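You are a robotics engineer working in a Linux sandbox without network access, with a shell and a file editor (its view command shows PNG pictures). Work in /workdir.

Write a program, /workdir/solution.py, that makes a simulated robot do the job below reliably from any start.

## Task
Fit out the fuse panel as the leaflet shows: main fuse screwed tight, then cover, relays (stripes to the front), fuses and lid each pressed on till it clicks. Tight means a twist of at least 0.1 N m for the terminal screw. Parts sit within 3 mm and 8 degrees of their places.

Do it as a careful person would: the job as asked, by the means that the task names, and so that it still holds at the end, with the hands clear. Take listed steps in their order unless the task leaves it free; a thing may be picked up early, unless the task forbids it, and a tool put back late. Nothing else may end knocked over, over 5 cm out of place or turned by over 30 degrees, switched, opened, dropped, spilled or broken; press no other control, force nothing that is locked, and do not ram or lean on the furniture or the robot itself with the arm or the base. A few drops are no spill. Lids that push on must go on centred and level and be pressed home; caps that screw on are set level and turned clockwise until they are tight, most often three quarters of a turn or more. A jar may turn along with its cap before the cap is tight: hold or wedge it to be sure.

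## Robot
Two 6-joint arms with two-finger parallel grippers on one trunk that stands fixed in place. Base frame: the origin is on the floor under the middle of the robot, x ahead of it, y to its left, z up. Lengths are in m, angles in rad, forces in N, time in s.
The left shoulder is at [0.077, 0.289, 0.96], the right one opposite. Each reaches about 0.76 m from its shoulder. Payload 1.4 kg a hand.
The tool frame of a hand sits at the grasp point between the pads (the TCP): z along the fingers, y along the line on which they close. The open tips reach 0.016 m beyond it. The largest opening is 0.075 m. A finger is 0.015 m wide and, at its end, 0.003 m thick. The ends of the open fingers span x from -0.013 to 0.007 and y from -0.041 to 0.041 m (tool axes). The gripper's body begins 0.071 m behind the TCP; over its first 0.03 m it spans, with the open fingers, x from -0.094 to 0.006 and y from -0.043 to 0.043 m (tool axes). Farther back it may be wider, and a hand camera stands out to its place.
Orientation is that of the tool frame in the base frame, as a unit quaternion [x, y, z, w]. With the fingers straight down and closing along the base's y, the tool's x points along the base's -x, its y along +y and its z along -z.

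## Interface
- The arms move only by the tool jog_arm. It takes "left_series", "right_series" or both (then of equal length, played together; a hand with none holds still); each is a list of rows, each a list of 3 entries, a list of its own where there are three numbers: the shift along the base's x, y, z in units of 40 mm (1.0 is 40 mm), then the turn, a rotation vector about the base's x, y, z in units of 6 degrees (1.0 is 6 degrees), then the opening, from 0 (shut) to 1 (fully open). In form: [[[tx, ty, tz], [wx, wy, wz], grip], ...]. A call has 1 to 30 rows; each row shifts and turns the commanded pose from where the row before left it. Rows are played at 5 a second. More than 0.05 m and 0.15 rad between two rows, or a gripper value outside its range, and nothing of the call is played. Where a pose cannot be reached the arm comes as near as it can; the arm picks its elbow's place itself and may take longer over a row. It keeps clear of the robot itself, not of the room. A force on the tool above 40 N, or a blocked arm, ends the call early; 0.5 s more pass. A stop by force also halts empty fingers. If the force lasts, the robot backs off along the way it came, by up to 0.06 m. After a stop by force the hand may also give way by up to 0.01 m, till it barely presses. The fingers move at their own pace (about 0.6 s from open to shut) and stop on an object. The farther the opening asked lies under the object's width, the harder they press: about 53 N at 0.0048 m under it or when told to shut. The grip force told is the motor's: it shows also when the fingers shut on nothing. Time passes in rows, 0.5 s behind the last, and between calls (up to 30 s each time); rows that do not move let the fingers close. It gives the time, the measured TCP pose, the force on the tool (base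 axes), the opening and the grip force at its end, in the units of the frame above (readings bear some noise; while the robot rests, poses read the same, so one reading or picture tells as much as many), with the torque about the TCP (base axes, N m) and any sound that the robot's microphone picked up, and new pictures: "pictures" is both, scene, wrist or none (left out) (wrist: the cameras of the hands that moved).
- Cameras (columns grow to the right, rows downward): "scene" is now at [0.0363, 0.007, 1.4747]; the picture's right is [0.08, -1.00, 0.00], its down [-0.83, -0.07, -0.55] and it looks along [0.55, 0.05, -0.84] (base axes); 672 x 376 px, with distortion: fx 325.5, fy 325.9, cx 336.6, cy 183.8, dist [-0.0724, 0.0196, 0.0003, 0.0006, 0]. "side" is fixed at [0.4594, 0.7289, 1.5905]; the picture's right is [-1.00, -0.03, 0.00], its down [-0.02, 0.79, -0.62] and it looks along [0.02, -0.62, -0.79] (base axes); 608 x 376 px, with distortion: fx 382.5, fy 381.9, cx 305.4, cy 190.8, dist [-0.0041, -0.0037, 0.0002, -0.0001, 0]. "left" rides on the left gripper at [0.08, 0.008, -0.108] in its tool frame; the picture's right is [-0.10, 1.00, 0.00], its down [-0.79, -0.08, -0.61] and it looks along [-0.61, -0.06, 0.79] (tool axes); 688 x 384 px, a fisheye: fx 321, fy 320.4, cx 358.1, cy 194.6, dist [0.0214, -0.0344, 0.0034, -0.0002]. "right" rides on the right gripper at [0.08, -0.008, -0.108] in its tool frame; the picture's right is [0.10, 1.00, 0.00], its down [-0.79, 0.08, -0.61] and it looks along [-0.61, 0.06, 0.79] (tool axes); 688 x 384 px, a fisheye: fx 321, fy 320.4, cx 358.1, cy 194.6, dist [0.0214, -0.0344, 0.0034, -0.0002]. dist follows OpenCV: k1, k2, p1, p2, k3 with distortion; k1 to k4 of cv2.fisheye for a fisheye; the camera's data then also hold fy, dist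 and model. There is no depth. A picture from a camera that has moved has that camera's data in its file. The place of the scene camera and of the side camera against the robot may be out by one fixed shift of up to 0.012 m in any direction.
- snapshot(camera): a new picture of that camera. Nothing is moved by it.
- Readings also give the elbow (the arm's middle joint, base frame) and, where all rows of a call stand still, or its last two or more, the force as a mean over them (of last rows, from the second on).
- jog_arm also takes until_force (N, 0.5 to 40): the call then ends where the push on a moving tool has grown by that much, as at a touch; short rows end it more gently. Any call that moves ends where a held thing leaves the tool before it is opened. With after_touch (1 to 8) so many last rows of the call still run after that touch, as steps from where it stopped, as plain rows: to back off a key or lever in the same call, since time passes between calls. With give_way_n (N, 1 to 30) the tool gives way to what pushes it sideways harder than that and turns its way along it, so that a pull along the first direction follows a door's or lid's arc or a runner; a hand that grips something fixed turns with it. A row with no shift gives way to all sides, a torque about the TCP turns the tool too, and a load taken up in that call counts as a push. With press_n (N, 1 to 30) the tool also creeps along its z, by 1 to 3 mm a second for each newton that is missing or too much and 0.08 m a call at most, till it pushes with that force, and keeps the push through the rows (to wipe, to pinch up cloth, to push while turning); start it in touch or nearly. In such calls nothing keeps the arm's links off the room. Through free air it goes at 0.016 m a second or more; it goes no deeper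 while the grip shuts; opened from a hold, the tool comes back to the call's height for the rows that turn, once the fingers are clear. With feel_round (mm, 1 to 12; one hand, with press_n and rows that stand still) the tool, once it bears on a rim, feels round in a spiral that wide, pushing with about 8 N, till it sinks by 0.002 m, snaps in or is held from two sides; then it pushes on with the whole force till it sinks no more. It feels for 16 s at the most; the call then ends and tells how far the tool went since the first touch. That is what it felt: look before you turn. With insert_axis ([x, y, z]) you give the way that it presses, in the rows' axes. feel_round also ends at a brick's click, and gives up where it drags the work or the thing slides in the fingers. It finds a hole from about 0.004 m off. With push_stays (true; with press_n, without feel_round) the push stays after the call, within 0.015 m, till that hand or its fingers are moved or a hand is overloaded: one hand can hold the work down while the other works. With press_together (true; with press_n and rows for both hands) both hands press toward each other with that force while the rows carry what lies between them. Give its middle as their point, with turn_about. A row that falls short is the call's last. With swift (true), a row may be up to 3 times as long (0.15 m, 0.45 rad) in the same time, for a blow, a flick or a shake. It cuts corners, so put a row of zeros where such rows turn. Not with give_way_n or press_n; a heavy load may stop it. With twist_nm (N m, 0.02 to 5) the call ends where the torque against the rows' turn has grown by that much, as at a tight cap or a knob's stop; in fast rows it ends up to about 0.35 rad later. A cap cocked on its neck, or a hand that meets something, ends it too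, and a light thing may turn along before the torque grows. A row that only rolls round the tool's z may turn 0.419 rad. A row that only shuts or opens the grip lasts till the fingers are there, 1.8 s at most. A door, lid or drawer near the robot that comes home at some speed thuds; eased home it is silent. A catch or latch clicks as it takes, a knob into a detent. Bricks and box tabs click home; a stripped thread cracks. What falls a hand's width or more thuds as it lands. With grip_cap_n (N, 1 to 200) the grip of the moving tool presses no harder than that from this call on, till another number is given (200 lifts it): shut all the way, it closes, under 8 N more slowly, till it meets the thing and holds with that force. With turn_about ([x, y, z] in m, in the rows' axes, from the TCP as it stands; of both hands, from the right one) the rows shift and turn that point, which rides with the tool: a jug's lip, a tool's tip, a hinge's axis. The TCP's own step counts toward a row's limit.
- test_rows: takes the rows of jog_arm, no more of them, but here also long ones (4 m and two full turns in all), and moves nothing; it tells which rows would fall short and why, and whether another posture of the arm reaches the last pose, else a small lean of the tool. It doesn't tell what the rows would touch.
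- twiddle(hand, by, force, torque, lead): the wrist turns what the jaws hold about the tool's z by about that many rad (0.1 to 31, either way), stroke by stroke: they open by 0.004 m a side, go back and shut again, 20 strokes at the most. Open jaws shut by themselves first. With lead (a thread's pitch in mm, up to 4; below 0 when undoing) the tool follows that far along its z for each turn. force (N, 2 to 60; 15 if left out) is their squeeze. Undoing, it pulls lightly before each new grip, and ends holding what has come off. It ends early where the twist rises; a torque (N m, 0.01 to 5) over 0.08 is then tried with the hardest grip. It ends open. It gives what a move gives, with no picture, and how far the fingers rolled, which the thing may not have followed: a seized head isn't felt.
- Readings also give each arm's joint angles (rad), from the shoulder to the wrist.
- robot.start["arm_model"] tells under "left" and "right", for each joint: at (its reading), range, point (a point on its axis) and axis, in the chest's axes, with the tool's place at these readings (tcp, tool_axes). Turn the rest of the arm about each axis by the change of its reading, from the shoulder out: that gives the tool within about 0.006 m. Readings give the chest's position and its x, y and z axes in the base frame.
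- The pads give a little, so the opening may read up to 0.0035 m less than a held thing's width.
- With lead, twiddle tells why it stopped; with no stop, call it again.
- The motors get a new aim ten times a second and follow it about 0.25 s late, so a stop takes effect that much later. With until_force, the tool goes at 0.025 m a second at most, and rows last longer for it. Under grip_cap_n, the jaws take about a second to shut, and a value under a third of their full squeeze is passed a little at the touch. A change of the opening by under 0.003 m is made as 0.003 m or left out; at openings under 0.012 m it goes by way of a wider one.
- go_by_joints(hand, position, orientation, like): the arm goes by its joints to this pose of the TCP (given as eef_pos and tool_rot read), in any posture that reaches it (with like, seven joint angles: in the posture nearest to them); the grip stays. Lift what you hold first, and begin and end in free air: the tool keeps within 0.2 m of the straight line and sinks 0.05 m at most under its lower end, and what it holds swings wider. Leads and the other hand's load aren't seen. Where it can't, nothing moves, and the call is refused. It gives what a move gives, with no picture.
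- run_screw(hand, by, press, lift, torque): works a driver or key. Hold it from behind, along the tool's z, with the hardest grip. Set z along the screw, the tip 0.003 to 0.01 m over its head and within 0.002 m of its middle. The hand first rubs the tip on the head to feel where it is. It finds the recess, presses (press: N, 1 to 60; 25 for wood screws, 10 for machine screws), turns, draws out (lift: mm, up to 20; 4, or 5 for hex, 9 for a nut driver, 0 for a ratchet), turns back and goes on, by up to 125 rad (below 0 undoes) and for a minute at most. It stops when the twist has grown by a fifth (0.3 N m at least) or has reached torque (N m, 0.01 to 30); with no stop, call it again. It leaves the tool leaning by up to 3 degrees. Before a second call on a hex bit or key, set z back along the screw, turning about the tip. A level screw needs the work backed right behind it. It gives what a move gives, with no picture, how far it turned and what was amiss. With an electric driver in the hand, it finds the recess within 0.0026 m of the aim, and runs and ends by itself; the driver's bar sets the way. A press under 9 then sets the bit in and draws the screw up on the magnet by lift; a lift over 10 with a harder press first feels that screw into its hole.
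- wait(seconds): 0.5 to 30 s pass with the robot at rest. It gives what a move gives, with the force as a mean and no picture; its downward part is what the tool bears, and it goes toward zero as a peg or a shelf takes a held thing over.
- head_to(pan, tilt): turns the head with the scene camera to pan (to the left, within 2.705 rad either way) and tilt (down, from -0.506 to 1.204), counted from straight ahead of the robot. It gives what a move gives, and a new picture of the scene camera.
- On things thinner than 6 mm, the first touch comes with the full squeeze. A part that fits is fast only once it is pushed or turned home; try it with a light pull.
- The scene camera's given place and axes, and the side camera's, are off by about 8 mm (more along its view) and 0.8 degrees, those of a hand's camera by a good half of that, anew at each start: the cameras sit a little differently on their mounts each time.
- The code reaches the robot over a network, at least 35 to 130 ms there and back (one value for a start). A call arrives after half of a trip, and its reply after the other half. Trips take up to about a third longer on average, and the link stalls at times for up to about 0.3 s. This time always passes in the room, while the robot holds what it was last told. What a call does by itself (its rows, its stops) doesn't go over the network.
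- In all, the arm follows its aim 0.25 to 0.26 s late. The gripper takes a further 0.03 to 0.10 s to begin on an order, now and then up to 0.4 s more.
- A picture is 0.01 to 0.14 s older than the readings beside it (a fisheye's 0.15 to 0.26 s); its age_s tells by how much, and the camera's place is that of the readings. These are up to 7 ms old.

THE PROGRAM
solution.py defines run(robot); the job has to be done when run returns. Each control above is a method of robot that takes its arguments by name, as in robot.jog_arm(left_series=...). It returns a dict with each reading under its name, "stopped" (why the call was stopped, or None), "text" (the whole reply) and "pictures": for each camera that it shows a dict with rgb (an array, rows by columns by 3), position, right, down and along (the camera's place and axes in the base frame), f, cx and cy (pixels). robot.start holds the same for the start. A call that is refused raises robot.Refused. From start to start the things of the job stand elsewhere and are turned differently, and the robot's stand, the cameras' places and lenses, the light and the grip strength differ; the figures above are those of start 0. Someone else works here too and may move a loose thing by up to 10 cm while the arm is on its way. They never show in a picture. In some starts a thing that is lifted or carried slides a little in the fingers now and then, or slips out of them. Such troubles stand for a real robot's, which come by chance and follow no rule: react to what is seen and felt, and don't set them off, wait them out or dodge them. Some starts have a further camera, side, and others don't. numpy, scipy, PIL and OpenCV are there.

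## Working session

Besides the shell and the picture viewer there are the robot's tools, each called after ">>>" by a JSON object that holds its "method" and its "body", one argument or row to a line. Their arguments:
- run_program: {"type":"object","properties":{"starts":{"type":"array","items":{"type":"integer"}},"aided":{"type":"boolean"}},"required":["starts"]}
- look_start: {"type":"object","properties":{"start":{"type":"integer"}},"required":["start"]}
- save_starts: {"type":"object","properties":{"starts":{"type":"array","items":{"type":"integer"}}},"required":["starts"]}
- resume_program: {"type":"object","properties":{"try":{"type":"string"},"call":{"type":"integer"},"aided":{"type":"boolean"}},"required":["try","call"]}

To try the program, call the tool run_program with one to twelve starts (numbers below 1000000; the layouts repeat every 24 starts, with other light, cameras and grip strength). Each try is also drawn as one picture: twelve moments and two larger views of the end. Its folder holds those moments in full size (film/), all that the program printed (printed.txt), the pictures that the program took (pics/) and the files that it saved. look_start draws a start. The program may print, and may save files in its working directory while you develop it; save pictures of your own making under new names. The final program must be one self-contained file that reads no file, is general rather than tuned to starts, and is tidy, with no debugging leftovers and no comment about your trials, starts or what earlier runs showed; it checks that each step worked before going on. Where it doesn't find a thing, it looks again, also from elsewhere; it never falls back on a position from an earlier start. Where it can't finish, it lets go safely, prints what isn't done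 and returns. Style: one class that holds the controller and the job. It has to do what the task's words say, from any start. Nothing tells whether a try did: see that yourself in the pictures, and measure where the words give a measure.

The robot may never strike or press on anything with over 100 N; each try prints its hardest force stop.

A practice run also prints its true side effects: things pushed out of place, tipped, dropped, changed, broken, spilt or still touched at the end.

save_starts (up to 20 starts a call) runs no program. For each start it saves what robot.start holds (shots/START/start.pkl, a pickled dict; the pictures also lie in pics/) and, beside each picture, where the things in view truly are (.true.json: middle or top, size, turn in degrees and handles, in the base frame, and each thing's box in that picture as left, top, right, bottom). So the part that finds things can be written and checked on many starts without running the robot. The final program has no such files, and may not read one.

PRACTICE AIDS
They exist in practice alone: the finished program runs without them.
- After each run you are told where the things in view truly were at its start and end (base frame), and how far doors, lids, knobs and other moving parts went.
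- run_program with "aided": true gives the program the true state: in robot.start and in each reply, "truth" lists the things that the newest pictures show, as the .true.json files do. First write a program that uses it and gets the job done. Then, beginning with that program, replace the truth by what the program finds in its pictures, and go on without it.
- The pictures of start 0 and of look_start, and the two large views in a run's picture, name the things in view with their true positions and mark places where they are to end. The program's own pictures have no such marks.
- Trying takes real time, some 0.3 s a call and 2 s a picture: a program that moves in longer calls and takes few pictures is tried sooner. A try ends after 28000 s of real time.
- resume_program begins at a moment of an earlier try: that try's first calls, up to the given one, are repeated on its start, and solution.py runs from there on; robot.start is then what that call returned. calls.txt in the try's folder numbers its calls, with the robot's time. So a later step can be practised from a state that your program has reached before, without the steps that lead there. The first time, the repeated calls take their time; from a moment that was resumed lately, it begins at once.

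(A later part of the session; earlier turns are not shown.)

```bash
cd /workdir && sed -n 431,861p dev/job.py
```

```text
        at = self.held(hand).at
        return pushing(hand, self.as_read(hand, pose @ inverse(at)), at[:3, 3], (0, 0, -force))

    def height(self, hand, seat):
        """How far the held thing is over its seat."""
        off = gap(np.eye(4), inverse(seat) @ self.pose(self.held(hand).name))
        self.note("off seat", off[:3] / MM, off[3:] / DEG, "F", np.array(self.now[f"{hand}_contact_force"]), self.now["t"])
        return off[2]

    def line_up(self, hand, root, seat, heights):
        """Brings the held thing over a seat on root, nearer and nearer, looking at both each time."""
        name = self.held(hand).name
        for k, height in enumerate(heights):
            goal = raised(self.pose(root) @ seat, height) @ inverse(self.things[name].at)
            if k == 0 and np.linalg.norm(gap(self.tool(hand), goal)[:2]) > 0.01:
                self.travel(hand, goal, look=True)
            else:
                self.move(hand, goal, 0.01, look=True)
            self.sight(hand, root)
            self.check_hold(hand)
            self.height(hand, self.pose(root) @ seat)
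        return self.pose(root) @ seat

    def seen_off(self, hand, root, place):
        """The held thing's shift from place as the camera shows it: under load the readings are no guide."""
        local = self.local[hand]
        self.sight(hand, root, learn=False)
        self.height(hand, self.pose(root) @ place)
        off, self.local[hand] = (inverse(self.pose(root) @ place) @ self.pose(self.held(hand).name))[:3, 3], local
        return off

    def enter(self, hand, root, seat):
        """Lowers the held thing into its seat on root. Where it meets the rim, it is lifted and tried at the next likely spot."""
        name = self.held(hand).name
        size = kind(name)
        spots = np.mgrid[-6:6.1:0.25, -6:6.1:0.25].reshape(2, -1).T * MM
        axes = turn((0, 0, heading_of(inverse(self.things[name].at))))[:2, :2]
        left = np.ones(len(spots))
        for attempt in range(3 if size is KINDS["screw"] else 2):
            place = self.line_up(hand, root, seat, (size.hover, size.entry + 3.5 * MM)[attempt > 0:])
            odds = (1 + ((spots @ axes / (size.stray + 2 * MM * self.things[name].slid, 0.9 * MM)) ** 2).sum(1)) ** -2
            self.trim(hand, 0.6)
            lead = np.zeros(2)
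            for peck in range(6):
                spot = spots[(odds * left).argmax()]
                rim = raised(place @ flat(*(spot + lead)), size.entry)
                rows = [(6, 0), (6, 0), (3.5, 0)] * (peck > 0) + [(1.5, 0), (-0.5, 0), (-2.5, 0), (-2.5, 3), (-2.5, 6)]
                self.play(hand, [self.holding(hand, raised(rim, height * MM), force) for height, force in rows], look=True)
                off = self.seen_off(hand, root, seat)
                self.note("peck", spot / MM, lead / MM, off / MM, self.held_truth(hand))
                if off[2] < size.entry - 1.4 * MM:
                    return self.pose(root) @ seat
                for tried, weight in ((off[:2], 0.92), (spot, 0.45)):
                    left *= 1 - weight * np.exp(-(np.linalg.norm(spots - tried, axis=1) / size.play) ** 4)
                lead += np.clip(0.7 * (spot - off[:2]), -MM, MM)
            self.play(hand, [self.holding(hand, raised(rim, 8 * MM))])
        raise Trouble(f"the {name} does not go into its place")

    def release(self, hand, on, pose, look=False):
        name = self.held(hand).name
        self.attach(name, on, pose)
        self.set_opening(hand, min(self.opening(hand) + (6.5 if kind(name) is KINDS["screw"] else 10) * MM, FULL_OPENING))
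        self.move(hand, raised(self.tool(hand), kind(name).depth + 8 * MM), 0.01, trim=1, look=look)

    def set_down(self, hand, on, at):
        """Puts the held thing on the table, or into a holder."""
        thing = self.held(hand)
        if on in (None, "panel"):
            self.travel(hand, raised(self.pose(on) @ at, 0.02) @ inverse(thing.at), look=True)
            if on:
                self.sight(hand, on)
            self.check_hold(hand)
            self.move(hand, raised(self.pose(on) @ at, -5 * MM) @ inverse(thing.at), 4 * MM, until_force=7)
            self.height(hand, self.pose(on) @ at)
            self.trim(hand, 1)
            thing.found = thing.askew = False
        else:
            if thing.name == "driver":
                forward = at @ flat(yaw=heading_of(inverse(thing.at)))
                self.line_up(hand, on, forward @ flat(-0.05) @ inverse(forward) @ at, (0.048,))
            place = self.enter(hand, on, at)
            heights = np.linspace(kind(thing.name).entry - 5 * MM, -MM, 5)
            self.play(hand, [self.holding(hand, raised(place, height)) for height in heights], until_force=12)
            entry = kind(thing.name).entry
            if self.height(hand, place) > (entry / 2 if thing.name == "driver" else max(entry / 2, entry - 3 * MM)):
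                raise Trouble(f"the {thing.name} sticks in the {on}")
        self.release(hand, on, self.pose(on) @ at)

    def fetch(self, name, seats):
        """Takes the thing so that it can go on one of the panel's seats, and tells with which hand and on which."""
        thing = self.things[name]
        for _ in range(8):
            if thing.on in SIDE and thing.goal.final:
                seat = thing.goal.at
                if not name.startswith("screw"):
                    # Should the rest go amiss, the next attempt puts the part back and takes it anew.
                    thing.goal = SimpleNamespace(final=False, on=thing.home[0], at=thing.home[1])
                return thing.on, seat
            if thing.on in SIDE:
                self.set_down(thing.on, thing.goal.on, thing.goal.at)
            if thing.lost:
                self.find_again(name)
            if not self.things[self.root(name)].found:
                self.overlook(self.root(name))
            places = [self.pose("panel") @ seat for seat in seats]
            # A thing that lies askew is first set down where it comes to rest level.
            plan = self.plan_stopover(name, places) if thing.askew else None
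            direct = plan is None and self.plan(name, self.pose(name), places)
            plan = plan or direct or self.plan_stopover(name, places)
            if plan is None:
                break
            holder = "panel" if direct else plan.holder
            thing.goal = SimpleNamespace(final=bool(direct), on=holder, at=inverse(self.pose(holder)) @ plan.seat)
            self.pick(name, plan)
        raise Trouble(f"no grasp takes the {name} to its place")

    def press(self, hand, aim, point, limit):
        """Pushes down with a point of the tool, harder and harder, until a click is heard or the force is at its limit."""
        for force in (14, 21, *range(28, 65, 4)):
            stopped = self.clicked or self.play(hand, [pushing(hand, aim, point, (0, 0, -f)) for f in (force - 4, force)], 1)
            self.force(hand, f"press {force}")
            if stopped or self.clicked or self.now[f"{hand}_contact_force"][2] > limit:
                break
        self.play(hand, [aim])

    def press_with_tips(self, hand, name):
        """Presses on the top of a thing with shut fingers until it clicks."""
        tool, top = self.tool(hand), self.pose(name) @ flat(z=kind(name).top)
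        top = flat(*top[:3, 3]) @ pinch(0, 0, heading_of(tool), tilt_of(tool))
        self.grip[hand] = 0.0
        self.move(hand, raised(top, 0.014), trim=1, still=3, look=True)
        self.locate(self.wrist_view(hand), "panel", [name])
        self.move(hand, raised(top, 2 * MM), 4 * MM)
        self.press(hand, self.as_read(hand, top), CORNER, 33)
        self.move(hand, raised(top, 0.025), 0.01, trim=0)

    def click_in(self, name, seats):
        hand, seat = self.fetch(name, seats)
        size, self.clicked = kind(name), False
        place = self.enter(hand, "panel", seat)
        for limit in (31, 34):
            self.play(hand, [self.holding(hand, raised(place, height), 4) for height in np.linspace(size.entry - 5 * MM, 0, 4)])
            self.press(hand, self.holding(hand, place), self.things[name].at[:3, 3], limit)
            if self.clicked:
                break
            if self.seen_off(hand, "panel", seat)[2] > size.entry - 1.4 * MM:
                raise Trouble(f"the {name} is not in its place")
        self.release(hand, "panel", place)
        self.things[name].found = True
        if not self.clicked:
            self.press_with_tips(hand, name)
        if not self.clicked:
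            raise Trouble(f"the {name} did not click")
        self.things[name].fast = True

    # ------------------------------------------------------------ the main fuse and its screws
    def lay_main_fuse(self):
        hand, seat = self.fetch("main fuse", both_ways(0, -113, 14.3))
        place = self.enter(hand, "panel", seat)
        self.play(hand, [self.holding(hand, raised(place, -0.5 * MM), force) for force in (3, 0)])
        self.release(hand, "panel", place, look=True)
        fit = self.fit_part(self.sight(hand, "panel"), "main fuse", spread(np.array([2, 2, 1.5]), np.array([3, 3, 3])))
        off = gap(self.pose("main fuse"), fit.pose)
        self.note("LAID", off[:3] / MM, off[3:] / DEG, fit.match)
        self.things["main fuse"].found = fit.match < 0.55 or (np.abs(off[:3]).max() < 3 * MM and np.abs(off[3:]).max() < 8 * DEG)
        if not self.things["main fuse"].found:
            raise Trouble("the main fuse does not lie on its posts")

    def first_turn(self, hand, seats):
        """Of seats that lie all round, clockwise, the few in a row through which the hand can best turn the held screw."""
        boxes, body, ease = self.obstacles(), self.bulk("main fuse")[:1], []
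        for seat in seats:
            tool = self.pose("panel") @ seat @ inverse(self.held(hand).at)
            margin = min(self.reachable(hand, raised(tool, lift)) for lift in (0, 0.03))
            ease.append(min(2.5 * margin - 0.1, 1 + margin / 20, self.clearance(hand, [tool], 0.013, body) / (5 * MM),
                            0.6 + self.clearance(hand, [tool], 0.013, boxes) / (2.5 * MM)))
        runs = [np.minimum.accumulate(np.roll(ease, -k)[:5]) for k in range(len(seats))]
        first = np.argmax([2 * run[0] + run.clip(0, 0.3).sum() + 0.2 * (run > 0).sum() for run in runs])
        return (2 * seats)[first:first + max((runs[first] > 0).sum(), 2)]

    def start_screw(self, name, post):
        """Puts a screw into its post and gives it a first turn by hand. Let go any higher than the thread, it would topple."""
        seats = [raised(post, THREAD) @ flat(yaw=-yaw * DEG) for yaw in range(0, 360, 10)]
        hand, _ = self.fetch(name, seats)
        seats = self.first_turn(hand, seats)
        place = self.enter(hand, "panel", seats[0])
        self.note("start turn", len(seats) * 10 - 10, "heading", heading_of(self.tool(hand)) / DEG)
        for count in range(3):
            turns = seats[::-1] + seats if count else seats[:1] + seats
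            rows = [(turns[0], 2)] + [(seat, 5 + 2 * count) for seat in turns] + [(seats[-1], 1)]
            self.play(hand, [self.holding(hand, raised(self.pose("panel") @ seat, -MM), force) for seat, force in rows], look=True)
            if self.seen_off(hand, "panel", seats[-1])[2] < 1.7 * MM:
                break
        self.release(hand, "panel", place, look=True)
        self.sight(hand, "panel")
        rise = self.seen_rise(hand, post)
        if rise is not None and rise < 2 * MM:
            raise Trouble(f"the {name} does not stand in its post")

    def stroke_room(self, hand, at, post):
        """The lowest and highest yaw of the driver, held as at says, that the arm reaches over a post."""
        axis, boxes = self.pose("panel") @ raised(post, HEAD), self.obstacles(["driver"])
        away = axis[:3, 3] - arm_base(hand)
        middle = np.arctan2(away[1], away[0]) - heading_of(axis @ inverse(at))

        def free(yaw):
            tool = axis @ flat(yaw=yaw) @ inverse(at)
            return self.reachable(hand, raised(tool, 0.005)) > 0.07 and self.clearance(hand, [tool], 0.034, boxes) > 0

        return [middle + sign * 4 * DEG * len(list(itertools.takewhile(free, middle + sign * np.arange(4, 65, 4) * DEG))) for sign in (-1, 1)]

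    def driver_well_held(self):
        """Whether enough of the handle's thick part lies between the pads, at about the angle at which it was taken."""
        driver = self.things["driver"]
        x, _, z = carry(driver.at, np.outer(np.arange(63, 90), (0, 0, MM))).T / MM
        return ((x < 6) & (z < 16) & (x > z - 22)).sum() > 12 and abs(tilt_of(driver.at) - driver.tilt) < 15 * DEG

    def fetch_driver(self):
        driver = self.things["driver"]
        for _ in range(5):
            if driver.on in SIDE:
                self.check_hold(driver.on)
                if self.driver_well_held():
                    return driver.on
                self.put_driver_back()
            if driver.lost:
                self.find_again("driver")
            if not self.things["stand"].found:
                self.overlook("stand")
            pose, options = self.pose("driver"), []
            for option in self.grasps("driver", pose, range(30, 71, 5)):
                if self.clearance(option.hand, [pose @ option.grasp], option.opening, self.obstacles(["driver"])) > 0:
                    sweep = min(np.ptp(self.stroke_room(option.hand, inverse(option.grasp), post)) for post in POSTS)
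                    options.append((4 * min(sweep, 104 * DEG) + min(sweep, 120 * DEG) / 2 + min(option.margin, 0.4) / 2 - option.tilt, option))
            if options:
                self.pick("driver", max(options, key=lambda option: option[0])[1])
        raise Trouble("no grasp takes the screwdriver")

    def twist(self, hand):
        """The torque with which the screw resists the driver."""
        force = self.now.get(f"{hand}_mean force", self.now[f"{hand}_contact_force"])
        return self.now[f"{hand}_ft_torque"][2] + np.cross(self.tool(hand)[:3, 3] - self.pose("driver")[:3, 3], force)[2]

    def seen_rise(self, hand, post):
        """How far a screw stands up from the copper tab on its post, by how much of the tab it hides; None if none shows."""
        view, tab = self.wrist_view(hand), self.pose("panel") @ post
        spots = np.mgrid[-7:7.1:0.5, -7.5:7.6:0.5, :1].reshape(3, -1).T * MM
        pixels = project(view, carry(tab, spots))
        solids = solids_of(self.assembly("panel", ["screw 0", "screw 1"]), self.pose("panel"), 0.1 * MM)
        shown = in_picture(view, pixels) & ~hidden(view.pose[:3, 3], carry(tab, spots), solids)
        if shown.sum() < 300:
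            return None
        red, _, blue = ((sample(view.rgb, pixels[None, shown])[0] + 4) / table_colour(view)).T
        copper = np.clip((red - blue) / (red + blue), -0.1, 0.25)
        slope = carry(inverse(tab), view.pose[:3, 3]) - spots[shown]
        slope, spots = slope[:, :2] / slope[:, 2:], spots[shown, :2] / MM

        def covers(low, high, radius):
            height = np.clip(-(spots * slope).sum(1) / (slope ** 2).sum(1), low, high)
            return np.clip(radius - np.linalg.norm(spots + height[:, None] * slope, axis=1) + 0.5, 0, 1)

        # Blur and shade make the screw look somewhat taller and its travel shorter than they are.
        rises = np.arange(-1, 10, 0.2)
        fits = [np.corrcoef(-copper, np.max([covers(rise + 2, rise + 4, 5.2), covers(rise, rise + 2, 4), covers(0, rise, 2.7)], 0))[0, 1]
                for rise in rises]
        self.note("rise", rises[np.argmax(fits)], max(fits), self.screw_truth())
        return (rises[np.argmax(fits)] - 1.1) / 0.78 * MM if max(fits) > 0.75 else None

    def stray(self, hand):
        """By how much the held thing truly lies off the place where the hand's aim should have put it."""
        thing = self.held(hand)
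        self.sight(hand, "panel", learn=False)
        self.check_hold(hand)
        return gap(true_tool(hand, self.aim[hand], self.errors[hand]) @ thing.at, self.pose(thing.name))

    def tighten(self, name, post):
        """Runs a screw down in quarter turns: the leaning hand swings round it, lifts the tip and swings back."""
        hand, driver = self.fetch_driver(), self.things["driver"]
        low, high = self.stroke_room(hand, driver.at, post)
        last, middle, first = yaws = (low + high) / 2 + np.array([-0.5, 0, 0.5]) * STROKE
        rise = (inverse(post) @ self.things[name].at)[2, 3]
        self.note("strokes", (high - low) / DEG, "from", heading_of(flat(yaw=first) @ inverse(self.things["driver"].at)) / DEG)

        def tip(yaw, height, force=0.0):
            """Under load the hand also draws back or pushes on, to undo what the driver has pivoted in the fingers."""
            stray = np.array([np.interp(yaw, yaws, column) for column in strays.T])
            draw = np.clip(0.7 * (tilt_of(driver.at) - driver.tilt) / DEG, -3, 3) * min((first - yaw) / (30 * DEG), 1) * (force > 5) * MM
            ahead = turn((0, 0, heading_of(inverse(driver.at))))[:, 0]
            spot = self.pose("panel") @ raised(post, rise + HEAD + height * MM) @ flat(yaw=yaw) @ frame(-draw * ahead)
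            return self.holding(hand, self.local[hand] @ nudged(spot, -stray), force)

        def back(yaw, height=4.5):
            return [tip(y, height) for y in (yaw, *eased(yaw, first, 7))] + [tip(first, 3), tip(first, 1.5)]

        self.line_up(hand, "panel", raised(post, rise + HEAD) @ flat(yaw=first), (0.035, 0.011))
        self.trim(hand, 0.5)
        strays = np.tile(self.stray(hand), (3, 1))
        rises, weight = [], self.now[f"{hand}_contact_force"][2]
        for k in (1, 0):
            self.play(hand, [tip(yaw, 10) for yaw in eased(yaws[k + 1], yaws[k], 6)], look=True)
            with contextlib.suppress(Trouble):
                strays[:k + 1] = self.stray(hand)
        idle = [self.twist(hand)]
        self.play(hand, back(last, 8), look=True, swift=True)
        while len(rises) < 16 or rises[-16] - rise > 0.8 * MM:
            rises.append(rise)
            for attempt in range(3):
                error = self.stray(hand) - strays[2]
                self.note("hover", len(rises) - 1, error[:3] / MM, "tilt", np.arccos(-self.things["driver"].at[2, 2]) / DEG, self.screw_truth())
                if self.now[f"{hand}_contact_force"][2] > weight + 4.5:
                    error[2] = min(error[2], 0)
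                strays[2] += 0.6 * error
                if np.linalg.norm(error[:2]) < 2 * MM and abs(error[2]) < 2.5 * MM:
                    break
                self.play(hand, back(first - 15 * DEG)[::3], look=True, swift=True)
            if not self.driver_well_held():
                self.play(hand, [tip(first, height) for height in (6, 12, 18, 24)])
                raise Trouble("the screwdriver has slid in the fingers")
            seen = self.seen_rise(hand, post)
            rise = rise if seen is None else np.clip(0.7 * rise + 0.3 * seen, 0, THREAD + MM)
            path = np.linspace(first - 2 * DEG, last, 17)[1:] if rise < 1.1 * MM else eased(first - 2 * DEG, last, 9)
            turning = [tip(first - 1 * DEG, -1), tip(first - 2 * DEG, -2.5, 3)] + [tip(yaw, -2.5, 7.5) for yaw in path]
            stopped = self.play(hand, turning, swift=True, twist_nm=0.15)
            self.check_grip(hand)
            yaw = middle + wrap(yaw_of(inverse(self.pose("panel")) @ self.pose("driver")) - middle) if stopped else last
            height = self.height(hand, self.pose("panel") @ raised(post, HEAD + rise))
            self.note("turned", (first - yaw) / DEG, "twist", self.twist(hand), height / MM)
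            if height < -8 * MM and seen is None:
                self.play(hand, [tip(yaw, height) for height in (0, 6, 12, 18)])
                raise Trouble(f"the screwdriver does not meet the {name}")
            for nudge in range(14 if stopped else 0):
                twist = self.twist(hand) - np.median(idle)
                if twist >= TIGHT or yaw < last - 4 * DEG or (nudge > 3 and twist < 0.08):
                    break
                yaw -= 2.5 * DEG
                self.play(hand, [tip(yaw, -2.5, 8)], 2)
                self.note("twist", self.twist(hand), self.height(hand, self.pose("panel") @ raised(post, HEAD)), self.screw_truth())
            twist, rise = self.twist(hand) - np.median(idle), max(rise - 0.23 * MM * (height < 0), 0)
            idle.append(self.twist(hand))
            yaw += (2.5 + 4 * max(twist, 0)) * DEG
            if twist >= TIGHT and rise < 1.5 * MM:
                self.play(hand, [tip(yaw, height) for height in (-2.5, -2.5, 1, 6, 12, 18)])
                self.note("lifted", self.screw_truth())
                self.things[name].at = post
                return
            self.things[name].at = raised(post, rise)
            self.play(hand, [tip(yaw, -1)] * (2 if twist > 0.1 else 0) + back(yaw), look=True, swift=True)
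        raise Trouble(f"the {name} does not get tight")

    # ------------------------------------------------------------ the job
    def get_ready(self):
        self.survey()
        for hand in SIDE:
            self.find_mount(hand)

    def put_driver_back(self):
        driver = self.things["driver"]
        if driver.on != "stand":
            hand = driver.on if driver.on in SIDE else self.fetch_driver()
            self.set_down(hand, "stand", flat(0, 0, 6 * MM, yaw_of(driver.home[1])))

    def next_of(self, word, colour):
        parts = [thing for name, thing in self.things.items()
                 if name.startswith(word + " ") and name[-1].isdigit() and colour_of(thing.model) == colour and not thing.fast]
        return min(parts, key=lambda thing: thing.on == word + " rack").name

    def click_next(self, word, colour, seats):
        self.click_in(self.next_of(word, colour), seats)

    def steps(self):
        yield "finding the parts", self.get_ready
        yield "laying the main fuse", self.lay_main_fuse
        for k in (0, 1):
            yield f"starting screw {k}", partial(self.start_screw, f"screw {k}", POSTS[k])
        for k in (0, 1):
            yield f"tightening screw {k}", partial(self.tighten, f"screw {k}", POSTS[k])
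        yield "putting the screwdriver back", self.put_driver_back
        yield "the cover", partial(self.click_in, "cover", both_ways(0, -113, 0))
        for colour, x, y in RELAY_PLACES:
            yield f"a {colour} relay", partial(self.click_next, "relay", colour, both_ways(x, y, 0)[:1])
        for colour, x, y in FUSE_PLACES:
            yield f"a {colour} fuse", partial(self.click_next, "fuse", colour, both_ways(x, y, 0))
        yield "the lid", partial(self.click_in, "lid", both_ways(0, 0, -8.4))

    def recover(self, afresh):
        """Lifts the hands into free air and looks the table over again. Afresh, a held thing is put back first."""
        for hand in SIDE:
            tool, thing = self.tool(hand), self.held(hand)
            if tool[2, 3] < TABLE + 0.12:
                self.move(hand, raised(tool, 0.035), 8 * MM, trim=1)
            if thing:
                self.check_grip(hand)
                if afresh or thing.home[0] and not self.things[thing.home[0]].found:
                    self.survey()
                if afresh:
                    self.set_down(hand, *thing.home)
        if not any(map(self.held, SIDE)):
            self.survey()

    def attempt(self, label, step):
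        for count in range(5):
            try:
                if count:
                    self.recover(count == 2)
                step()
                return True
            except Exception as trouble:
                print(f"{label}: {trouble}")
                self.note("TROUBLE", label, trouble, "" if isinstance(trouble, Trouble) else __import__("traceback").format_exc())
        return False

    def let_go(self, hand):
        """Puts what the hand holds back where it came from, or else on a free spot of the table."""
        thing = self.held(hand)
        spots = (pose for poses in self.free_spots(thing.name) for pose in poses if self.reachable(hand, pose @ inverse(thing.at)) > 0.05)
        for place in [thing.home] + [(None, pose) for pose in itertools.islice(spots, 2)]:
                if self.held(hand):
                    self.move(hand, raised(self.tool(hand), 0.03), 8 * MM, trim=1)
                    self.set_down(hand, *place)

    def run(self):
        steps = list(self.steps())
        while steps and self.attempt(*steps[0]):
            del steps[0]
        for hand in filter(self.held, SIDE):
            self.let_go(hand)
        for hand in SIDE:
                self.park(hand)
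        print("Not done: " + ", ".join(label for label, _ in steps) if steps else "The fuse panel is fitted out.")
```

```bash
cd /workdir && cat dev/exp_look.py dev/main_dev.py dev/hook.py tmp/off.py dev/viz.py build.py; ls runs/064*/ runs/064*/v runs/064*/pics runs/063_start62 | head -120
```

```text
import sys; sys.path.insert(0,'/workdir/dev')
from job import *
from hook import *
from scipy.optimize import least_squares
class X(Debug,Job): pass
def back(view,px,z):
    r=least_squares(lambda p: project(view,np.array([p[0],p[1],z]))-(np.array(px)/3+(80,90)),[0.5,0]); return np.r_[r.x,z]
def run(robot):
    s=X(robot); s.begin(robot)
    now,d=pickle.load(open('/workdir/runs/063_start62/scene.pkl','rb')); d.pop('truth',None); s.restore(d); s.robot.n=118
    view=make_view(now['pictures']['scene'])
    try:
        for label,px,z in (('blue',(882,362),0.76),('brown',(1040,345),0.76),('driver',(1185,370),0.76),('cover',(1196,120),0.76),('screw',(958,258),0.76),
                       ('red',(640,175),0.745),('rack',(470,322),0.77),('yellow',(670,482),0.745)):
            c=back(view,px,z); s.grip['right' if c[1]<0 else 'left']=1.0
            try:
                for v in itertools.islice(s.look_round(c,0.125),2): s.note('VIEW',label,c*1e3); s.shown(v,model(),np.eye(4))
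            except Exception as e: s.note('TROUBLE view',label,repr(e))
    except Exception: s.note(traceback.format_exc())
import sys; sys.path.insert(0,'/workdir/dev')
from job import *
from hook import *
RESUME=None; ORDER=None
MAXREC=5
class Abort(BaseException): pass
class X(Debug,Job):
    def recover(s,afresh):
        s.count=getattr(s,'count',0)+1
        if s.count>MAXREC: raise Abort('too many troubles')
        super().recover(afresh)
    def steps(s):
        all=list(enumerate(super().steps()))
        return [((k,label),f) for k,(label,f) in ([all[k] for k in ORDER] if ORDER else all[s.first:])]
    def attempt(s,label,f):
        s.step=label[0]; s.note('=====',*label,s.now['t'],'cpu',time.process_time())
        if s.step: s.checkpoint(f's{s.step}')
        ok=super().attempt(label[1],f)
        if not ok: s.note('FAILED',label); s.tell(''); raise Abort('failed')
        return ok
def run(robot):
    s=X(robot); s.begin(robot); s.first=0
    if RESUME: s.resume(*RESUME); s.first=s.step; s.count=0
    try: s.run()
    except (Exception,Abort): s.note(traceback.format_exc())
    s.checkpoint('end')
import sys, os, pickle, time, traceback
from viz import *
from job import kind
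np.set_printoptions(linewidth=220,suppress=True,precision=2,floatmode='fixed')
class Spy:
    def __init__(s,robot,owner): s._r=robot; s.start=robot.start; s.Refused=robot.Refused; s.n=0; s.owner=owner
    def __getattr__(s,k):
        f=getattr(s._r,k)
        def g(**kw):
            r=f(**kw)
            if k!='test_rows': s.n+=1
            s.owner.called(k,kw,r); return r
        return g
def fmt(w):
    if isinstance(w,(float,np.floating)): return f'{w:.2f}' if abs(w)>=0.1 or w==0 else f'{w:.4f}'
    return str(w)
class Debug:
    verbose=True
    def begin(s,robot):
        s.robot=Spy(robot,s); s.views=0; s.truth={}; s.tag=''; s.t0=time.time()
    def note(s,*w):
        with open('dbg.txt','a') as f: print(f'[{s.robot.n}]',*[fmt(x) for x in w],file=f)
    def called(s,k,kw,r):
        extra=[l for l in r['text'].split('\n') if not l.startswith(('left_','right_','chest','head','t:','truth')) and 'joints allow' not in l and l.strip()]
        if extra or r.get('stopped'): s.note('   <<',k,r.get('t'),r.get('stopped') or '',' | '.join(extra)[:400])
        for t in r.get('truth') or []: s.truth[(t['name'],)]=t
        s.last_truth=r.get('truth') or getattr(s,'last_truth',[])
        with open('replies.pkl','ab') as f: pickle.dump((s.robot.n,k,kw,{a:b for a,b in r.items() if a!='pictures'}),f)
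    def wrist_view(s,hand):
        v=super().wrist_view(hand); v.n=s.robot.n
        os.makedirs('v',exist_ok=True)
        pic=dict(s.now['pictures'][hand]); 
        pickle.dump((hand,dict(s.now,pictures={hand:pic}),s.state()),open(f'v/{v.n:04d}.pkl','wb'))
        return v
    def shown(s,view,part,pose,blockers=()):
        if not hasattr(view,'im'): view.im=up(view,2,1.15)
        if len(part.marks): draw(view.im,view,part,pose,2,blockers=blockers)
        os.makedirs('v',exist_ok=True)
        cv2.imwrite(f'v/{getattr(view,"n",s.robot.n):04d}.jpg',(view.im[::-1,::-1] if view.fisheye else view.im)[:,:,::-1],[1,88])
    def state(s):
        d={k:v for k,v in s.__dict__.items() if k not in('robot','now','things','t0')}
        d['things']={k:{a:b for a,b in t.__dict__.items() if a!='model'} for k,t in s.things.items()}
        return d
    def restore(s,d):
        d=dict(d); T=d.pop('things'); s.__dict__.update(d)
        for k,t in T.items():
            if k=='screwdriver': k='stand'; t=dict(t,name=k)
            s.things[k].__dict__.update(t)
            if k[-1].isdigit() and t['on']: s.things[k].found=True
    def checkpoint(s,name):
        pickle.dump((s.robot.n,s.state()),open(f'ck_{name}.pkl','wb')); s.note('CHECKPOINT',name,'call',s.robot.n,'t',s.now['t'],'real',time.time()-s.t0)
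    def resume(s,run,name):
        n,d=pickle.load(open(f'/workdir/runs/{run}/ck_{name}.pkl','rb')); d.pop('truth',None); s.restore(d); s.robot.n=n
    def tell(s,*names):
        for t in s.last_truth:
            if any(n in t['name'] for n in names): s.note('   truth',t['name'],t['centre'],'yaw',t['yaw'],'tilt',t['tilt'],t['foot_top_z'])
    def force(s,hand,label=''):
        r=s.now; T=inverse(s.pose('panel'))@s.tool(hand)
        s.note(label,'t',r['t'],'tip',carry(T,[0,0,0.016])*1e3,'F',np.array(r.get(hand+'_mean force',r[hand+'_contact_force'])),'M',np.array(r[hand+'_ft_torque']),'open',r[hand+'_opening']*1e3,r[hand+'_finger_force'])
    def screw_truth(s): return [(t['yaw'],t['foot_top_z'][1]) for t in s.last_truth if 'terminal screw' in t['name'] and t['centre'][2]>0.775]
    def held_truth(s,hand):
        th=s.held(hand); P=s.pose(th.name); c=carry(P,[0,0,(kind(th.name).top+kind(th.name).foot)/2]); w=th.name.split()[0]
        T=[t for t in s.last_truth if w in t['name'] and (w!='fuse' or t['name'].endswith(' fuse'))]
        if not T: return ''
        t=min(T,key=lambda t:np.linalg.norm(t['centre']-c)); return ('truth-est',np.array(t['centre'])*1e3-c*1e3,'tilt',t['tilt'],'est',round(np.arccos(min(P[2,2],1))/DEG,1))
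import sys,glob; sys.path.insert(0,'/workdir/dev')
from job import *
from hook import *
import types
class X(Debug,Job):
    def note(s,*w):
        if s.verbose: print(*[fmt(x) for x in w])
    def shown(s,*a,**k): pass
def load(run,n,cls=X):
    d=glob.glob(f'/workdir/runs/{run}*')[0]
    hand,now,state=pickle.load(open(f'{d}/v/{n:04d}.pkl','rb'))
    s=cls(types.SimpleNamespace(start=now)); s.restore(state); s.now=now
    s.play=lambda *a,**k: None
    v=super(Debug,s).wrist_view(hand)
    return s,v
from core import *
import pickle, json
def up(view,k=2.0,gain=1.2):
    return np.ascontiguousarray(np.clip(cv2.resize(view.rgb,None,fx=k,fy=k,interpolation=cv2.INTER_CUBIC)*gain,0,255).astype(np.uint8))
def draw(im,view,part,pose,k=2.0,col=(0,255,0),blockers=()):
    m=visible_marks(view,part,pose,blockers)
    for u in project(view,carry(pose,m[:,:3])):
        cv2.circle(im,tuple(int(round(v*16)) for v in (u+.5)*k-.5),int(16*min(1.5,max(1,k/3.5))),col,-1,cv2.LINE_AA,4)
    return im
def zoom(view,point,half=60,k=4,parts=(),gain=1.2,halfy=None):
    im=up(view,k,gain)
    for a in parts: draw(im,view,a[0],a[1],k,*a[2:])
    u=(project(view,np.array(point,float))*k).astype(int); h=int(half*k); hy=int((halfy or half)*k)
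    u=np.clip(u,0,np.array(im.shape[1::-1]))
    im=cv2.copyMakeBorder(im,hy,hy,h,h,0)[u[1]:u[1]+2*hy,u[0]:u[0]+2*h]
    return np.ascontiguousarray(im[::-1,::-1] if view.fisheye else im)
def sheet(ims,cols,path='tmp/a.png',labels=None):
    ims=[np.ascontiguousarray(i) for i in ims]
    if labels:
        for im,l in zip(ims,labels): cv2.putText(im,str(l),(4,16),0,0.5,(255,255,0),1,cv2.LINE_AA)
    while len(ims)%cols: ims.append(ims[0]*0)
    cv2.imwrite(path,np.vstack([np.hstack(ims[i:i+cols]) for i in range(0,len(ims),cols)])[:,:,::-1])
def ortho(view,pose,z,size,res):
    a=np.arange(size[0]/2,-size[0]/2,-res); b=np.arange(size[1]/2,-size[1]/2,-res)
    A,B=np.meshgrid(a,b,indexing='ij')
    return sample(view.rgb,project(view,carry(pose,np.stack([A,B,A*0+z],-1))))
def grid(im,size,res,step=0.005):
    im=np.ascontiguousarray(np.clip(im,0,255).astype(np.uint8))
    for a in np.arange(-0.2,0.2001,step):
        for b in np.arange(-0.2,0.2001,step):
            big=abs(a/step/4-round(a/step/4))<.01 and abs(b/step/4-round(b/step/4))<.01
            cv2.circle(im,(int(round((size[1]/2-b)/res)),int(round((size[0]/2-a)/res))),2 if big else 0,(255,0,0) if abs(a)+abs(b)<1e-6 else (0,255,255),-1)
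    return im
"""Merges dev/{core,models,ctl,job}.py into one file without the development hooks."""
import ast, re, sys
DEBUG={'note','shown','force','height'}
def strip(path):
    src=open(path).read(); tree=ast.parse(src); lines=src.split('\n'); drop=set()
    for node in ast.walk(tree):
        if isinstance(node,ast.FunctionDef) and node.name in('note','shown'):
            drop|=set(range(node.lineno,node.end_lineno+2))
        elif isinstance(node,ast.ClassDef) and node.name=='Trouble':
            drop|=set(range(node.lineno,node.end_lineno+3))
        elif isinstance(node,ast.ImportFrom) and node.names[0].name=='*':
            drop.add(node.lineno)
        elif isinstance(node,ast.Expr) and isinstance(node.value,ast.Call) and isinstance(node.value.func,ast.Attribute) \
                and isinstance(node.value.func.value,ast.Name) and node.value.func.value.id=='self' and node.value.func.attr in DEBUG:
            drop|=set(range(node.lineno,node.end_lineno+1))
    return '\n'.join(l for i,l in enumerate(lines,1) if i not in drop).strip('\n')
core,models,ctl,job=(strip(f'dev/{n}.py') for n in('core','models','ctl','job'))
ctl_head,ctl_body=ctl.split('class Base:\n'); job_head,job_body=job.split('class Job(Base):\n')
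HEAD='''"""Fits out a fuse panel: main fuse and its two screws, cover, four relays, eight fuses and the lid.

The scene camera finds the things roughly. The hands' cameras then fit edge models to them, which also
teaches how far each arm truly lies from its readings. Every step is checked, and tried again if need be.
"""
'''
text=HEAD+core+'\n\n\n'+models+'\n\n\n'+ctl_head.strip('\n')+'\n'+job_head.strip('\n')+'\n\n\n'+'class FusePanelJob:\n    """Holds the robot, what is known of its arms and of the things, and the steps of the job."""\n\n'+ctl_body+'\n\n'+job_body+'\n\n\ndef run(robot):\n    FusePanelJob(robot).run()\n'
text=text.replace('Trouble','RuntimeError')
ast.parse(text)
open(sys.argv[1] if len(sys.argv)>1 else 'final.py','w').write(text)
print(len(text.split('\n')),'lines')
runs/063_start62:
calls.txt
ck_end.pkl
dbg.txt
film
film.png
pics
printed.txt
replies.pkl
scene.pkl
solution.py
v

runs/064_start62/:
calls.txt
dbg.txt
film
film.png
pics
printed.txt
replies.pkl
solution.py
v

runs/064_start62/pics:
149_scene.json
149_scene.png
150_right.json
150_right.png
151_right.json
151_right.png
152_right.json
152_right.png
153_right.json
153_right.png
154_right.json
154_right.png
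155_right.json
155_right.png
156_right.json
156_right.png
158_right.json
158_right.png
159_right.json
159_right.png
160_right.json
160_right.png
162_left.json
162_left.png
163_left.json
163_left.png
165_left.json
165_left.png
166_left.json
166_left.png
167_left.json
167_left.png
168_left.json
168_left.png

runs/064_start62/v:
0119.jpg
0119.pkl
0120.jpg
0120.pkl
0121.jpg
0121.pkl
0122.jpg
0122.pkl
0123.jpg
0123.pkl
0124.jpg
0124.pkl
0125.jpg
0125.pkl
0126.jpg
0126.pkl
0127.jpg
0127.pkl
0128.jpg
0128.pkl
0130.jpg
0130.pkl
0131.jpg
0131.pkl
0132.jpg
0132.pkl
0133.jpg
0133.pkl
0134.jpg
0134.pkl
0135.jpg
0135.pkl
```

```bash
cd /workdir && cat tmp/dry.py tmp/crop.py tmp/ed.py; for d in runs/00*; do echo $d $(stat -c '%w | %y' $d | cut -c12-19,50-58); done | head -30
```

```text
from off import *
import sys,time
L=pickle.load(open('layouts.pkl','rb'))
def mean_pose(T,word,z,dyaw=90,off=(0,0)):
    t=[t for t in T if word(t['name'])]
    return t
def setup(n):
    st=pickle.load(open(f'../shots/{n}/start.pkl','rb')); s=X(SimpleNamespace(start=st)); s.verbose=False
    s.errors={h:np.zeros(18) for h in SIDE}; s.learnt=set(SIDE)
    T=L[n]['truth']; at=L[n]['at']
    def one(name): return next((t for t in T if t['name']==name),None)
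    fs=np.mean([t['centre'][:2] for t in T if t['name'].endswith(' fuse') and t['name']!='main fuse'],0)-at['fuse rack'][:2,3]
    rs=np.mean([t['centre'][:2] for t in T if t['name'].endswith('relay')],0)-at['relay rack'][:2,3]
    ms=np.array(one('main fuse')['centre'][:2])-at['tray'][:2,3]
    for k,a in at.items():
        o={'fuse rack':fs,'relay rack':rs,'lid':fs,'screwdriver':rs}.get(k,(fs+rs+ms)/3)
        s.things['stand' if k=='screwdriver' else k].at=flat(*o)@a
    miss=[]
    for name,key in (('cover','terminal cover'),('lid','fuse panel lid'),('stand','stubby screwdriver'),('tray','main fuse')):
        t=one(key)
        if t: s.things[name].at=flat(*t['centre'][:2],TABLE,wrap((t['yaw']+90+(16.7 if name=='stand' else 0))*DEG,np.pi))
    if n==18: s.things['panel'].at=flat(0.51,0.02,PLATE); s.things['leaflet'].at=flat(0.73,0,TABLE); s.things['stand'].at=flat(0.45,-0.38,TABLE)
    if n==21: s.things['panel'].at=flat(0.465,-0.02,PLATE); s.things['leaflet'].at=flat(0.70,0,TABLE)
    if n in (15,21,23): s.things['lid'].at=flat(s.things['panel'].at[0,3]+0.09,s.things['panel'].at[1,3]+0.34,TABLE)
    if n in (14,15): s.things['leaflet'].at=flat(0.235)@s.things['panel'].at@flat(z=-0.03)
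    for t in s.things.values(): t.found=True
    return s,miss
def topview(s,hands=(),k=0.55):
    im=np.full((int(700*k),int(1200*k),3),235,np.uint8)
    def px(P): P=np.atleast_2d(P); return np.round(np.c_[(0.6-P[:,1])*1000*k,(0.95-P[:,0])*1000*k]).astype(np.int32)
    for h in SIDE:
        for r in (0.5,0.6,0.7): cv2.circle(im,tuple(px(arm_base(h))[0].tolist()),int(r*1000*k),(200,200,200),1)
    for pose,c in s.obstacles():
        cv2.polylines(im,[cv2.convexHull(px(carry(pose,np.array(np.meshgrid(*c.T)).reshape(3,-1).T)))],True,(0,0,0),1)
    for T,o,col in hands:
        for p in px(carry(T,hand_points(o)[0])): cv2.circle(im,tuple(p.tolist()),1,col,-1)
    return im
if __name__=='__main__':
  for n in map(int,sys.argv[1:]) if len(sys.argv)>1 else range(24):
    s,miss=setup(n); out=[]; t0=time.time()
    def fetch(name,seats):
        seats=[s.pose('panel')@x for x in seats]; p=s.plan(name,s.pose(name),seats); tag=''
        if not p:
            q=s.plan_stopover(name,seats)
            if q: s.attach(name,q.holder,q.seat); p=s.plan(name,s.pose(name),seats); tag=f'*[{q.tilt/DEG:.0f},{q.skew/DEG:.0f},m{q.margin:.2f},{q.seat[0,3]:.2f},{q.seat[1,3]:.2f}]'
        out.append(f'{name[0]}{tag}{p.hand[0].upper()}{p.tilt/DEG:.0f}'+(f'(m{mm:.2f})' if (mm:=min(p.margin,s.reachable(p.hand,p.seat@p.hold)))<0.16 else '') if p else f'!!{name}({len(list(s.grasps(name,s.pose(name))))})')
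        s.attach(name,'panel',p.seat if p else seats[0]); s.things[name].fast=True
    s.click_in=fetch
    fetch("main fuse", [flat(0, -113 * MM, 14.3 * MM, yaw) for yaw in (0, np.pi)])
    for k,post in enumerate(POSTS): fetch(f'screw {k}',[raised(post, THREAD) @ flat(yaw=yaw * DEG) for yaw in range(0, 360, 15)])
    s.things['stand'].found=True
    s.pick=lambda name,p: setattr(s.things['driver'],'lost',True) or out.append(f'D{p.hand[0].upper()}{p.tilt/DEG:.0f}:'+'/'.join(f'{np.ptp(s.stroke_room(p.hand,inverse(p.grasp),post))/DEG:.0f}' for post in POSTS))
    try: s.fetch_driver()
    except Trouble as e:
        if not s.things['driver'].lost: out.append('!!driver')
    for k,(label,f) in enumerate(s.steps()):
        if k>=7: f()
    print(n,' '.join(out),miss,f'{time.time()-t0:.0f}s',flush=True)
import sys,cv2,numpy as np,glob
# usage: crop.py run n1 n2 ... [--box x0,y0,x1,y1] [--cols k] [--k zoom]
a=sys.argv[1:]; opt={'--box':'400,130,960,560','--cols':'2','--k':'1'}
for k in list(opt):
    if k in a: i=a.index(k); opt[k]=a[i+1]; del a[i:i+2]
run=glob.glob(f'/workdir/runs/{a[0]}*')[0]; x0,y0,x1,y1=map(int,opt['--box'].split(',')); c=int(opt['--cols']); k=float(opt['--k'])
ims=[]
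for n in a[1:]:
    im=cv2.imread(f'{run}/v/{int(n):04d}.jpg')[y0:y1,x0:x1].copy(); im=cv2.resize(im,None,fx=k,fy=k,interpolation=cv2.INTER_AREA if k<1 else cv2.INTER_CUBIC); cv2.putText(im,n,(4,16),0,0.5,(0,255,255),1,cv2.LINE_AA); ims.append(im)
while len(ims)%c: ims.append(ims[0]*0)
cv2.imwrite('/workdir/tmp/a.png',np.vstack([np.hstack(ims[i:i+c]) for i in range(0,len(ims),c)]))
class Ed:
    def __init__(s,p): s.p='/workdir/'+p; s.s=open(s.p).read()
    def __enter__(s): return s
    def __exit__(s,*a):
        if a[0] is None: open(s.p,'w').write(s.s)
    def __call__(s,a,b,n=1):
        assert s.s.count(a)>=1,('MISSING',a)
        assert n==0 or s.s.count(a)==n,('COUNT',s.s.count(a),a)
        s.s=s.s.replace(a,b)
    def between(s,a,b,new):
        i=s.s.index(a); j=s.s.index(b,i+1); s.s=s.s[:i]+new+s.s[j:]
runs/003_start1 21:30:0421:30:05.
runs/004_start1 21:31:0221:32:23.
runs/005_start16 21:35:0021:36:42.
runs/006_start1 21:38:5821:43:11.
runs/006_start10 21:38:5721:43:24.
runs/006_start16 21:38:5621:43:32.
runs/007_start16 21:52:2021:58:09.
runs/008_start0 22:16:4422:17:10.
runs/008_start1 22:17:4422:18:11.
runs/008_start10 22:16:4522:17:12.
runs/008_start11 22:17:4822:18:19.
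runs/008_start2 22:17:0822:17:37.
runs/008_start3 22:16:4622:17:10.
runs/008_start4 22:17:4422:18:12.
runs/008_start5 22:17:0822:17:33.
runs/008_start6 22:17:1222:17:37.
runs/008_start7 22:16:4622:17:10.
runs/008_start8 22:17:4222:18:14.
runs/008_start9 22:17:1222:17:38.
runs/009_start16 22:24:1622:24:55.
```

```bash
cd /workdir && for d in runs/0*; do b=$(stat -c '%W' $d); e=$(stat -c '%Y' $d/film.png 2>/dev/null); t=$(tail -1 $d/calls.txt 2>/dev/null | cut -c1-60); echo "$d $(date -d @$b +%d_%H:%M:%S) real=$((e-b)) pics=$(ls $d/pics 2>/dev/null| grep -c png) | $t"; done | grep -v "^runs/008" | cut -c1-150
```

```text
runs/003_start1 27_21:30:04 real=-1798407004 pics=4 | 
runs/004_start1 27_21:31:02 real=-1798407062 pics=21 | 23 40.8 s jog_arm
runs/005_start16 27_21:35:00 real=-1798407300 pics=29 | 26 47.1 s jog_arm
runs/006_start1 27_21:38:58 real=-1798407538 pics=55 | 59 118.6 s jog_arm
runs/006_start10 27_21:38:57 real=-1798407537 pics=55 | 59 126.1 s jog_arm
runs/006_start16 27_21:38:56 real=-1798407536 pics=55 | 59 131.7 s jog_arm
runs/007_start16 27_21:52:20 real=-1798408340 pics=54 | 67 162.7 s jog_arm
runs/009_start16 27_22:24:16 real=-1798410256 pics=9 | 12 16.7 s jog_arm
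runs/010_start16 27_22:30:23 real=-1798410623 pics=32 | 112 137.0 s jog_arm
runs/011_start16 27_23:07:50 real=-1798412870 pics=1 | 98 121.1 s jog_arm
runs/012_start16 27_23:14:27 real=-1798413267 pics=13 | 58 88.2 s jog_arm
runs/013_start16 27_23:17:09 real=-1798413429 pics=1 | 58 88.2 s jog_arm
runs/014_start16 27_23:19:10 real=-1798413550 pics=14 | 87 125.2 s jog_arm
runs/015_start16 27_23:27:09 real=-1798414029 pics=21 | 212 392.1 s jog_arm
runs/016_start16 27_23:46:40 real=-1798415200 pics=13 | 124 249.4 s jog_arm
runs/017_start16 27_23:56:33 real=-1798415793 pics=43 | 186 230.6 s jog_arm
runs/018_start16 28_00:05:46 real=-1798416346 pics=20 | 142 245.2 s jog_arm
runs/019_start16 28_00:12:01 real=-1798416721 pics=6 | 101 154.1 s jog_arm
runs/020_start16 28_00:22:14 real=-1798417334 pics=12 | 123 185.2 s jog_arm
runs/021_start16 28_00:27:41 real=-1798417661 pics=7 | 152 233.5 s jog_arm
runs/022_start16 28_00:40:44 real=-1798418444 pics=6 | 156 288.0 s jog_arm
runs/023_start16 28_00:47:21 real=-1798418841 pics=3 | 186 336.6 s jog_arm
runs/024_start16 28_01:13:17 real=-1798420397 pics=0 | 169 316.1 s jog_arm
runs/025_start16 28_01:16:45 real=-1798420605 pics=2 | 193 345.3 s jog_arm
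runs/026_start16 28_01:32:44 real=-1798421564 pics=27 | 47 97.4 s jog_arm
runs/027_start16 28_01:37:11 real=-1798421831 pics=3 | 52 114.6 s jog_arm
runs/028_start16 28_01:43:23 real=-1798422203 pics=7 | 85 148.6 s jog_arm
runs/029_start16 28_01:48:46 real=-1798422526 pics=17 | 104 357.9 s jog_arm
runs/030_start16 28_02:14:39 real=-1798424079 pics=36 | 88 181.8 s snapshot
runs/031_start16 28_02:23:29 real=-1798424609 pics=70 | 130 480.1 s jog_arm
runs/032_start16 28_02:52:27 real=-1798426347 pics=39 | 146 267.7 s jog_arm
runs/033_start16 28_03:09:39 real=-1798427379 pics=13 | 180 294.7 s jog_arm
runs/034_start16 28_03:20:51 real=-1798428051 pics=12 | 177 374.8 s jog_arm
runs/035_start16 28_03:30:06 real=-1798428606 pics=12 | 50 80.8 s jog_arm
runs/036_start16 28_03:37:46 real=-1798429066 pics=41 | 236 412.7 s jog_arm
runs/037_start16 28_03:47:30 real=-1798429650 pics=1 | 167 286.5 s jog_arm
runs/038_start38 28_04:04:14 real=-1798430654 pics=169 | 347 787.8 s jog_arm
runs/039_start38 28_04:48:52 real=-1798433332 pics=158 | 339 981.5 s jog_arm
runs/040_start38 28_05:47:35 real=-1798436855 pics=109 | 244 683.6 s jog_arm
runs/041_start38 28_06:24:22 real=-1798439062 pics=90 | 220 589.1 s jog_arm
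runs/042_start43 28_06:54:33 real=-1798440873 pics=21 | 24 73.1 s head_to
runs/043_start43 28_07:05:37 real=-1798441537 pics=37 | 47 135.6 s jog_arm
runs/044_start43 28_07:16:51 real=-1798442211 pics=64 | 90 234.9 s jog_arm
runs/045_start43 28_07:28:56 real=-1798442936 pics=122 | 229 508.1 s jog_arm
runs/046_start43 28_08:06:44 real=-1798445204 pics=146 | 360 783.7 s jog_arm
runs/047_start43 28_08:44:33 real=-1798447473 pics=93 | 215 588.2 s jog_arm
runs/048_start25 28_09:19:06 real=-1798449546 pics=23 | 25 67.1 s head_to
runs/049_start25 28_09:30:01 real=-1798450201 pics=213 | 363 931.1 s jog_arm
runs/050_start25 28_10:40:20 real=-1798454420 pics=12 | 68 169.5 s jog_arm
runs/051_start28 28_11:02:51 real=-1798455771 pics=251 | 403 1285.0 s jog_arm
runs/052_start27 28_12:54:17 real=-1798462457 pics=32 | 37 101.5 s jog_arm
runs/053_start51 28_13:00:12 real=-1798462812 pics=255 | 487 1138.4 s head_to
runs/054_start62 28_14:21:01 real=-1798467661 pics=189 | 403 924.2 s jog_arm
runs/055_start45 28_15:27:30 real=-1798471650 pics=125 | 217 628.6 s jog_arm
runs/056_start32 28_16:13:29 real=-1798474409 pics=182 | 381 854.3 s jog_arm
runs/057_start49 28_17:12:50 real=-1798477970 pics=107 | 152 350.0 s jog_arm
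runs/058_start73 28_17:45:02 real=-1798479902 pics=199 | 418 1017.2 s jog_arm
runs/060_start67 28_19:04:18 real=-1798484658 pics=214 | 455 1083.0 s jog_arm
runs/061_start75 28_20:05:48 real=-1798488348 pics=154 | 291 728.9 s jog_arm
runs/062_start62 28_20:54:48 real=-1798491288 pics=26 | 25 49.3 s head_to
runs/063_start62 28_20:57:49 real=-1798491469 pics=59 | 119 284.4 s snapshot
runs/064_start62 28_21:12:09 real=-1798492329 pics=17 | 135 327.3 s jog_arm
```

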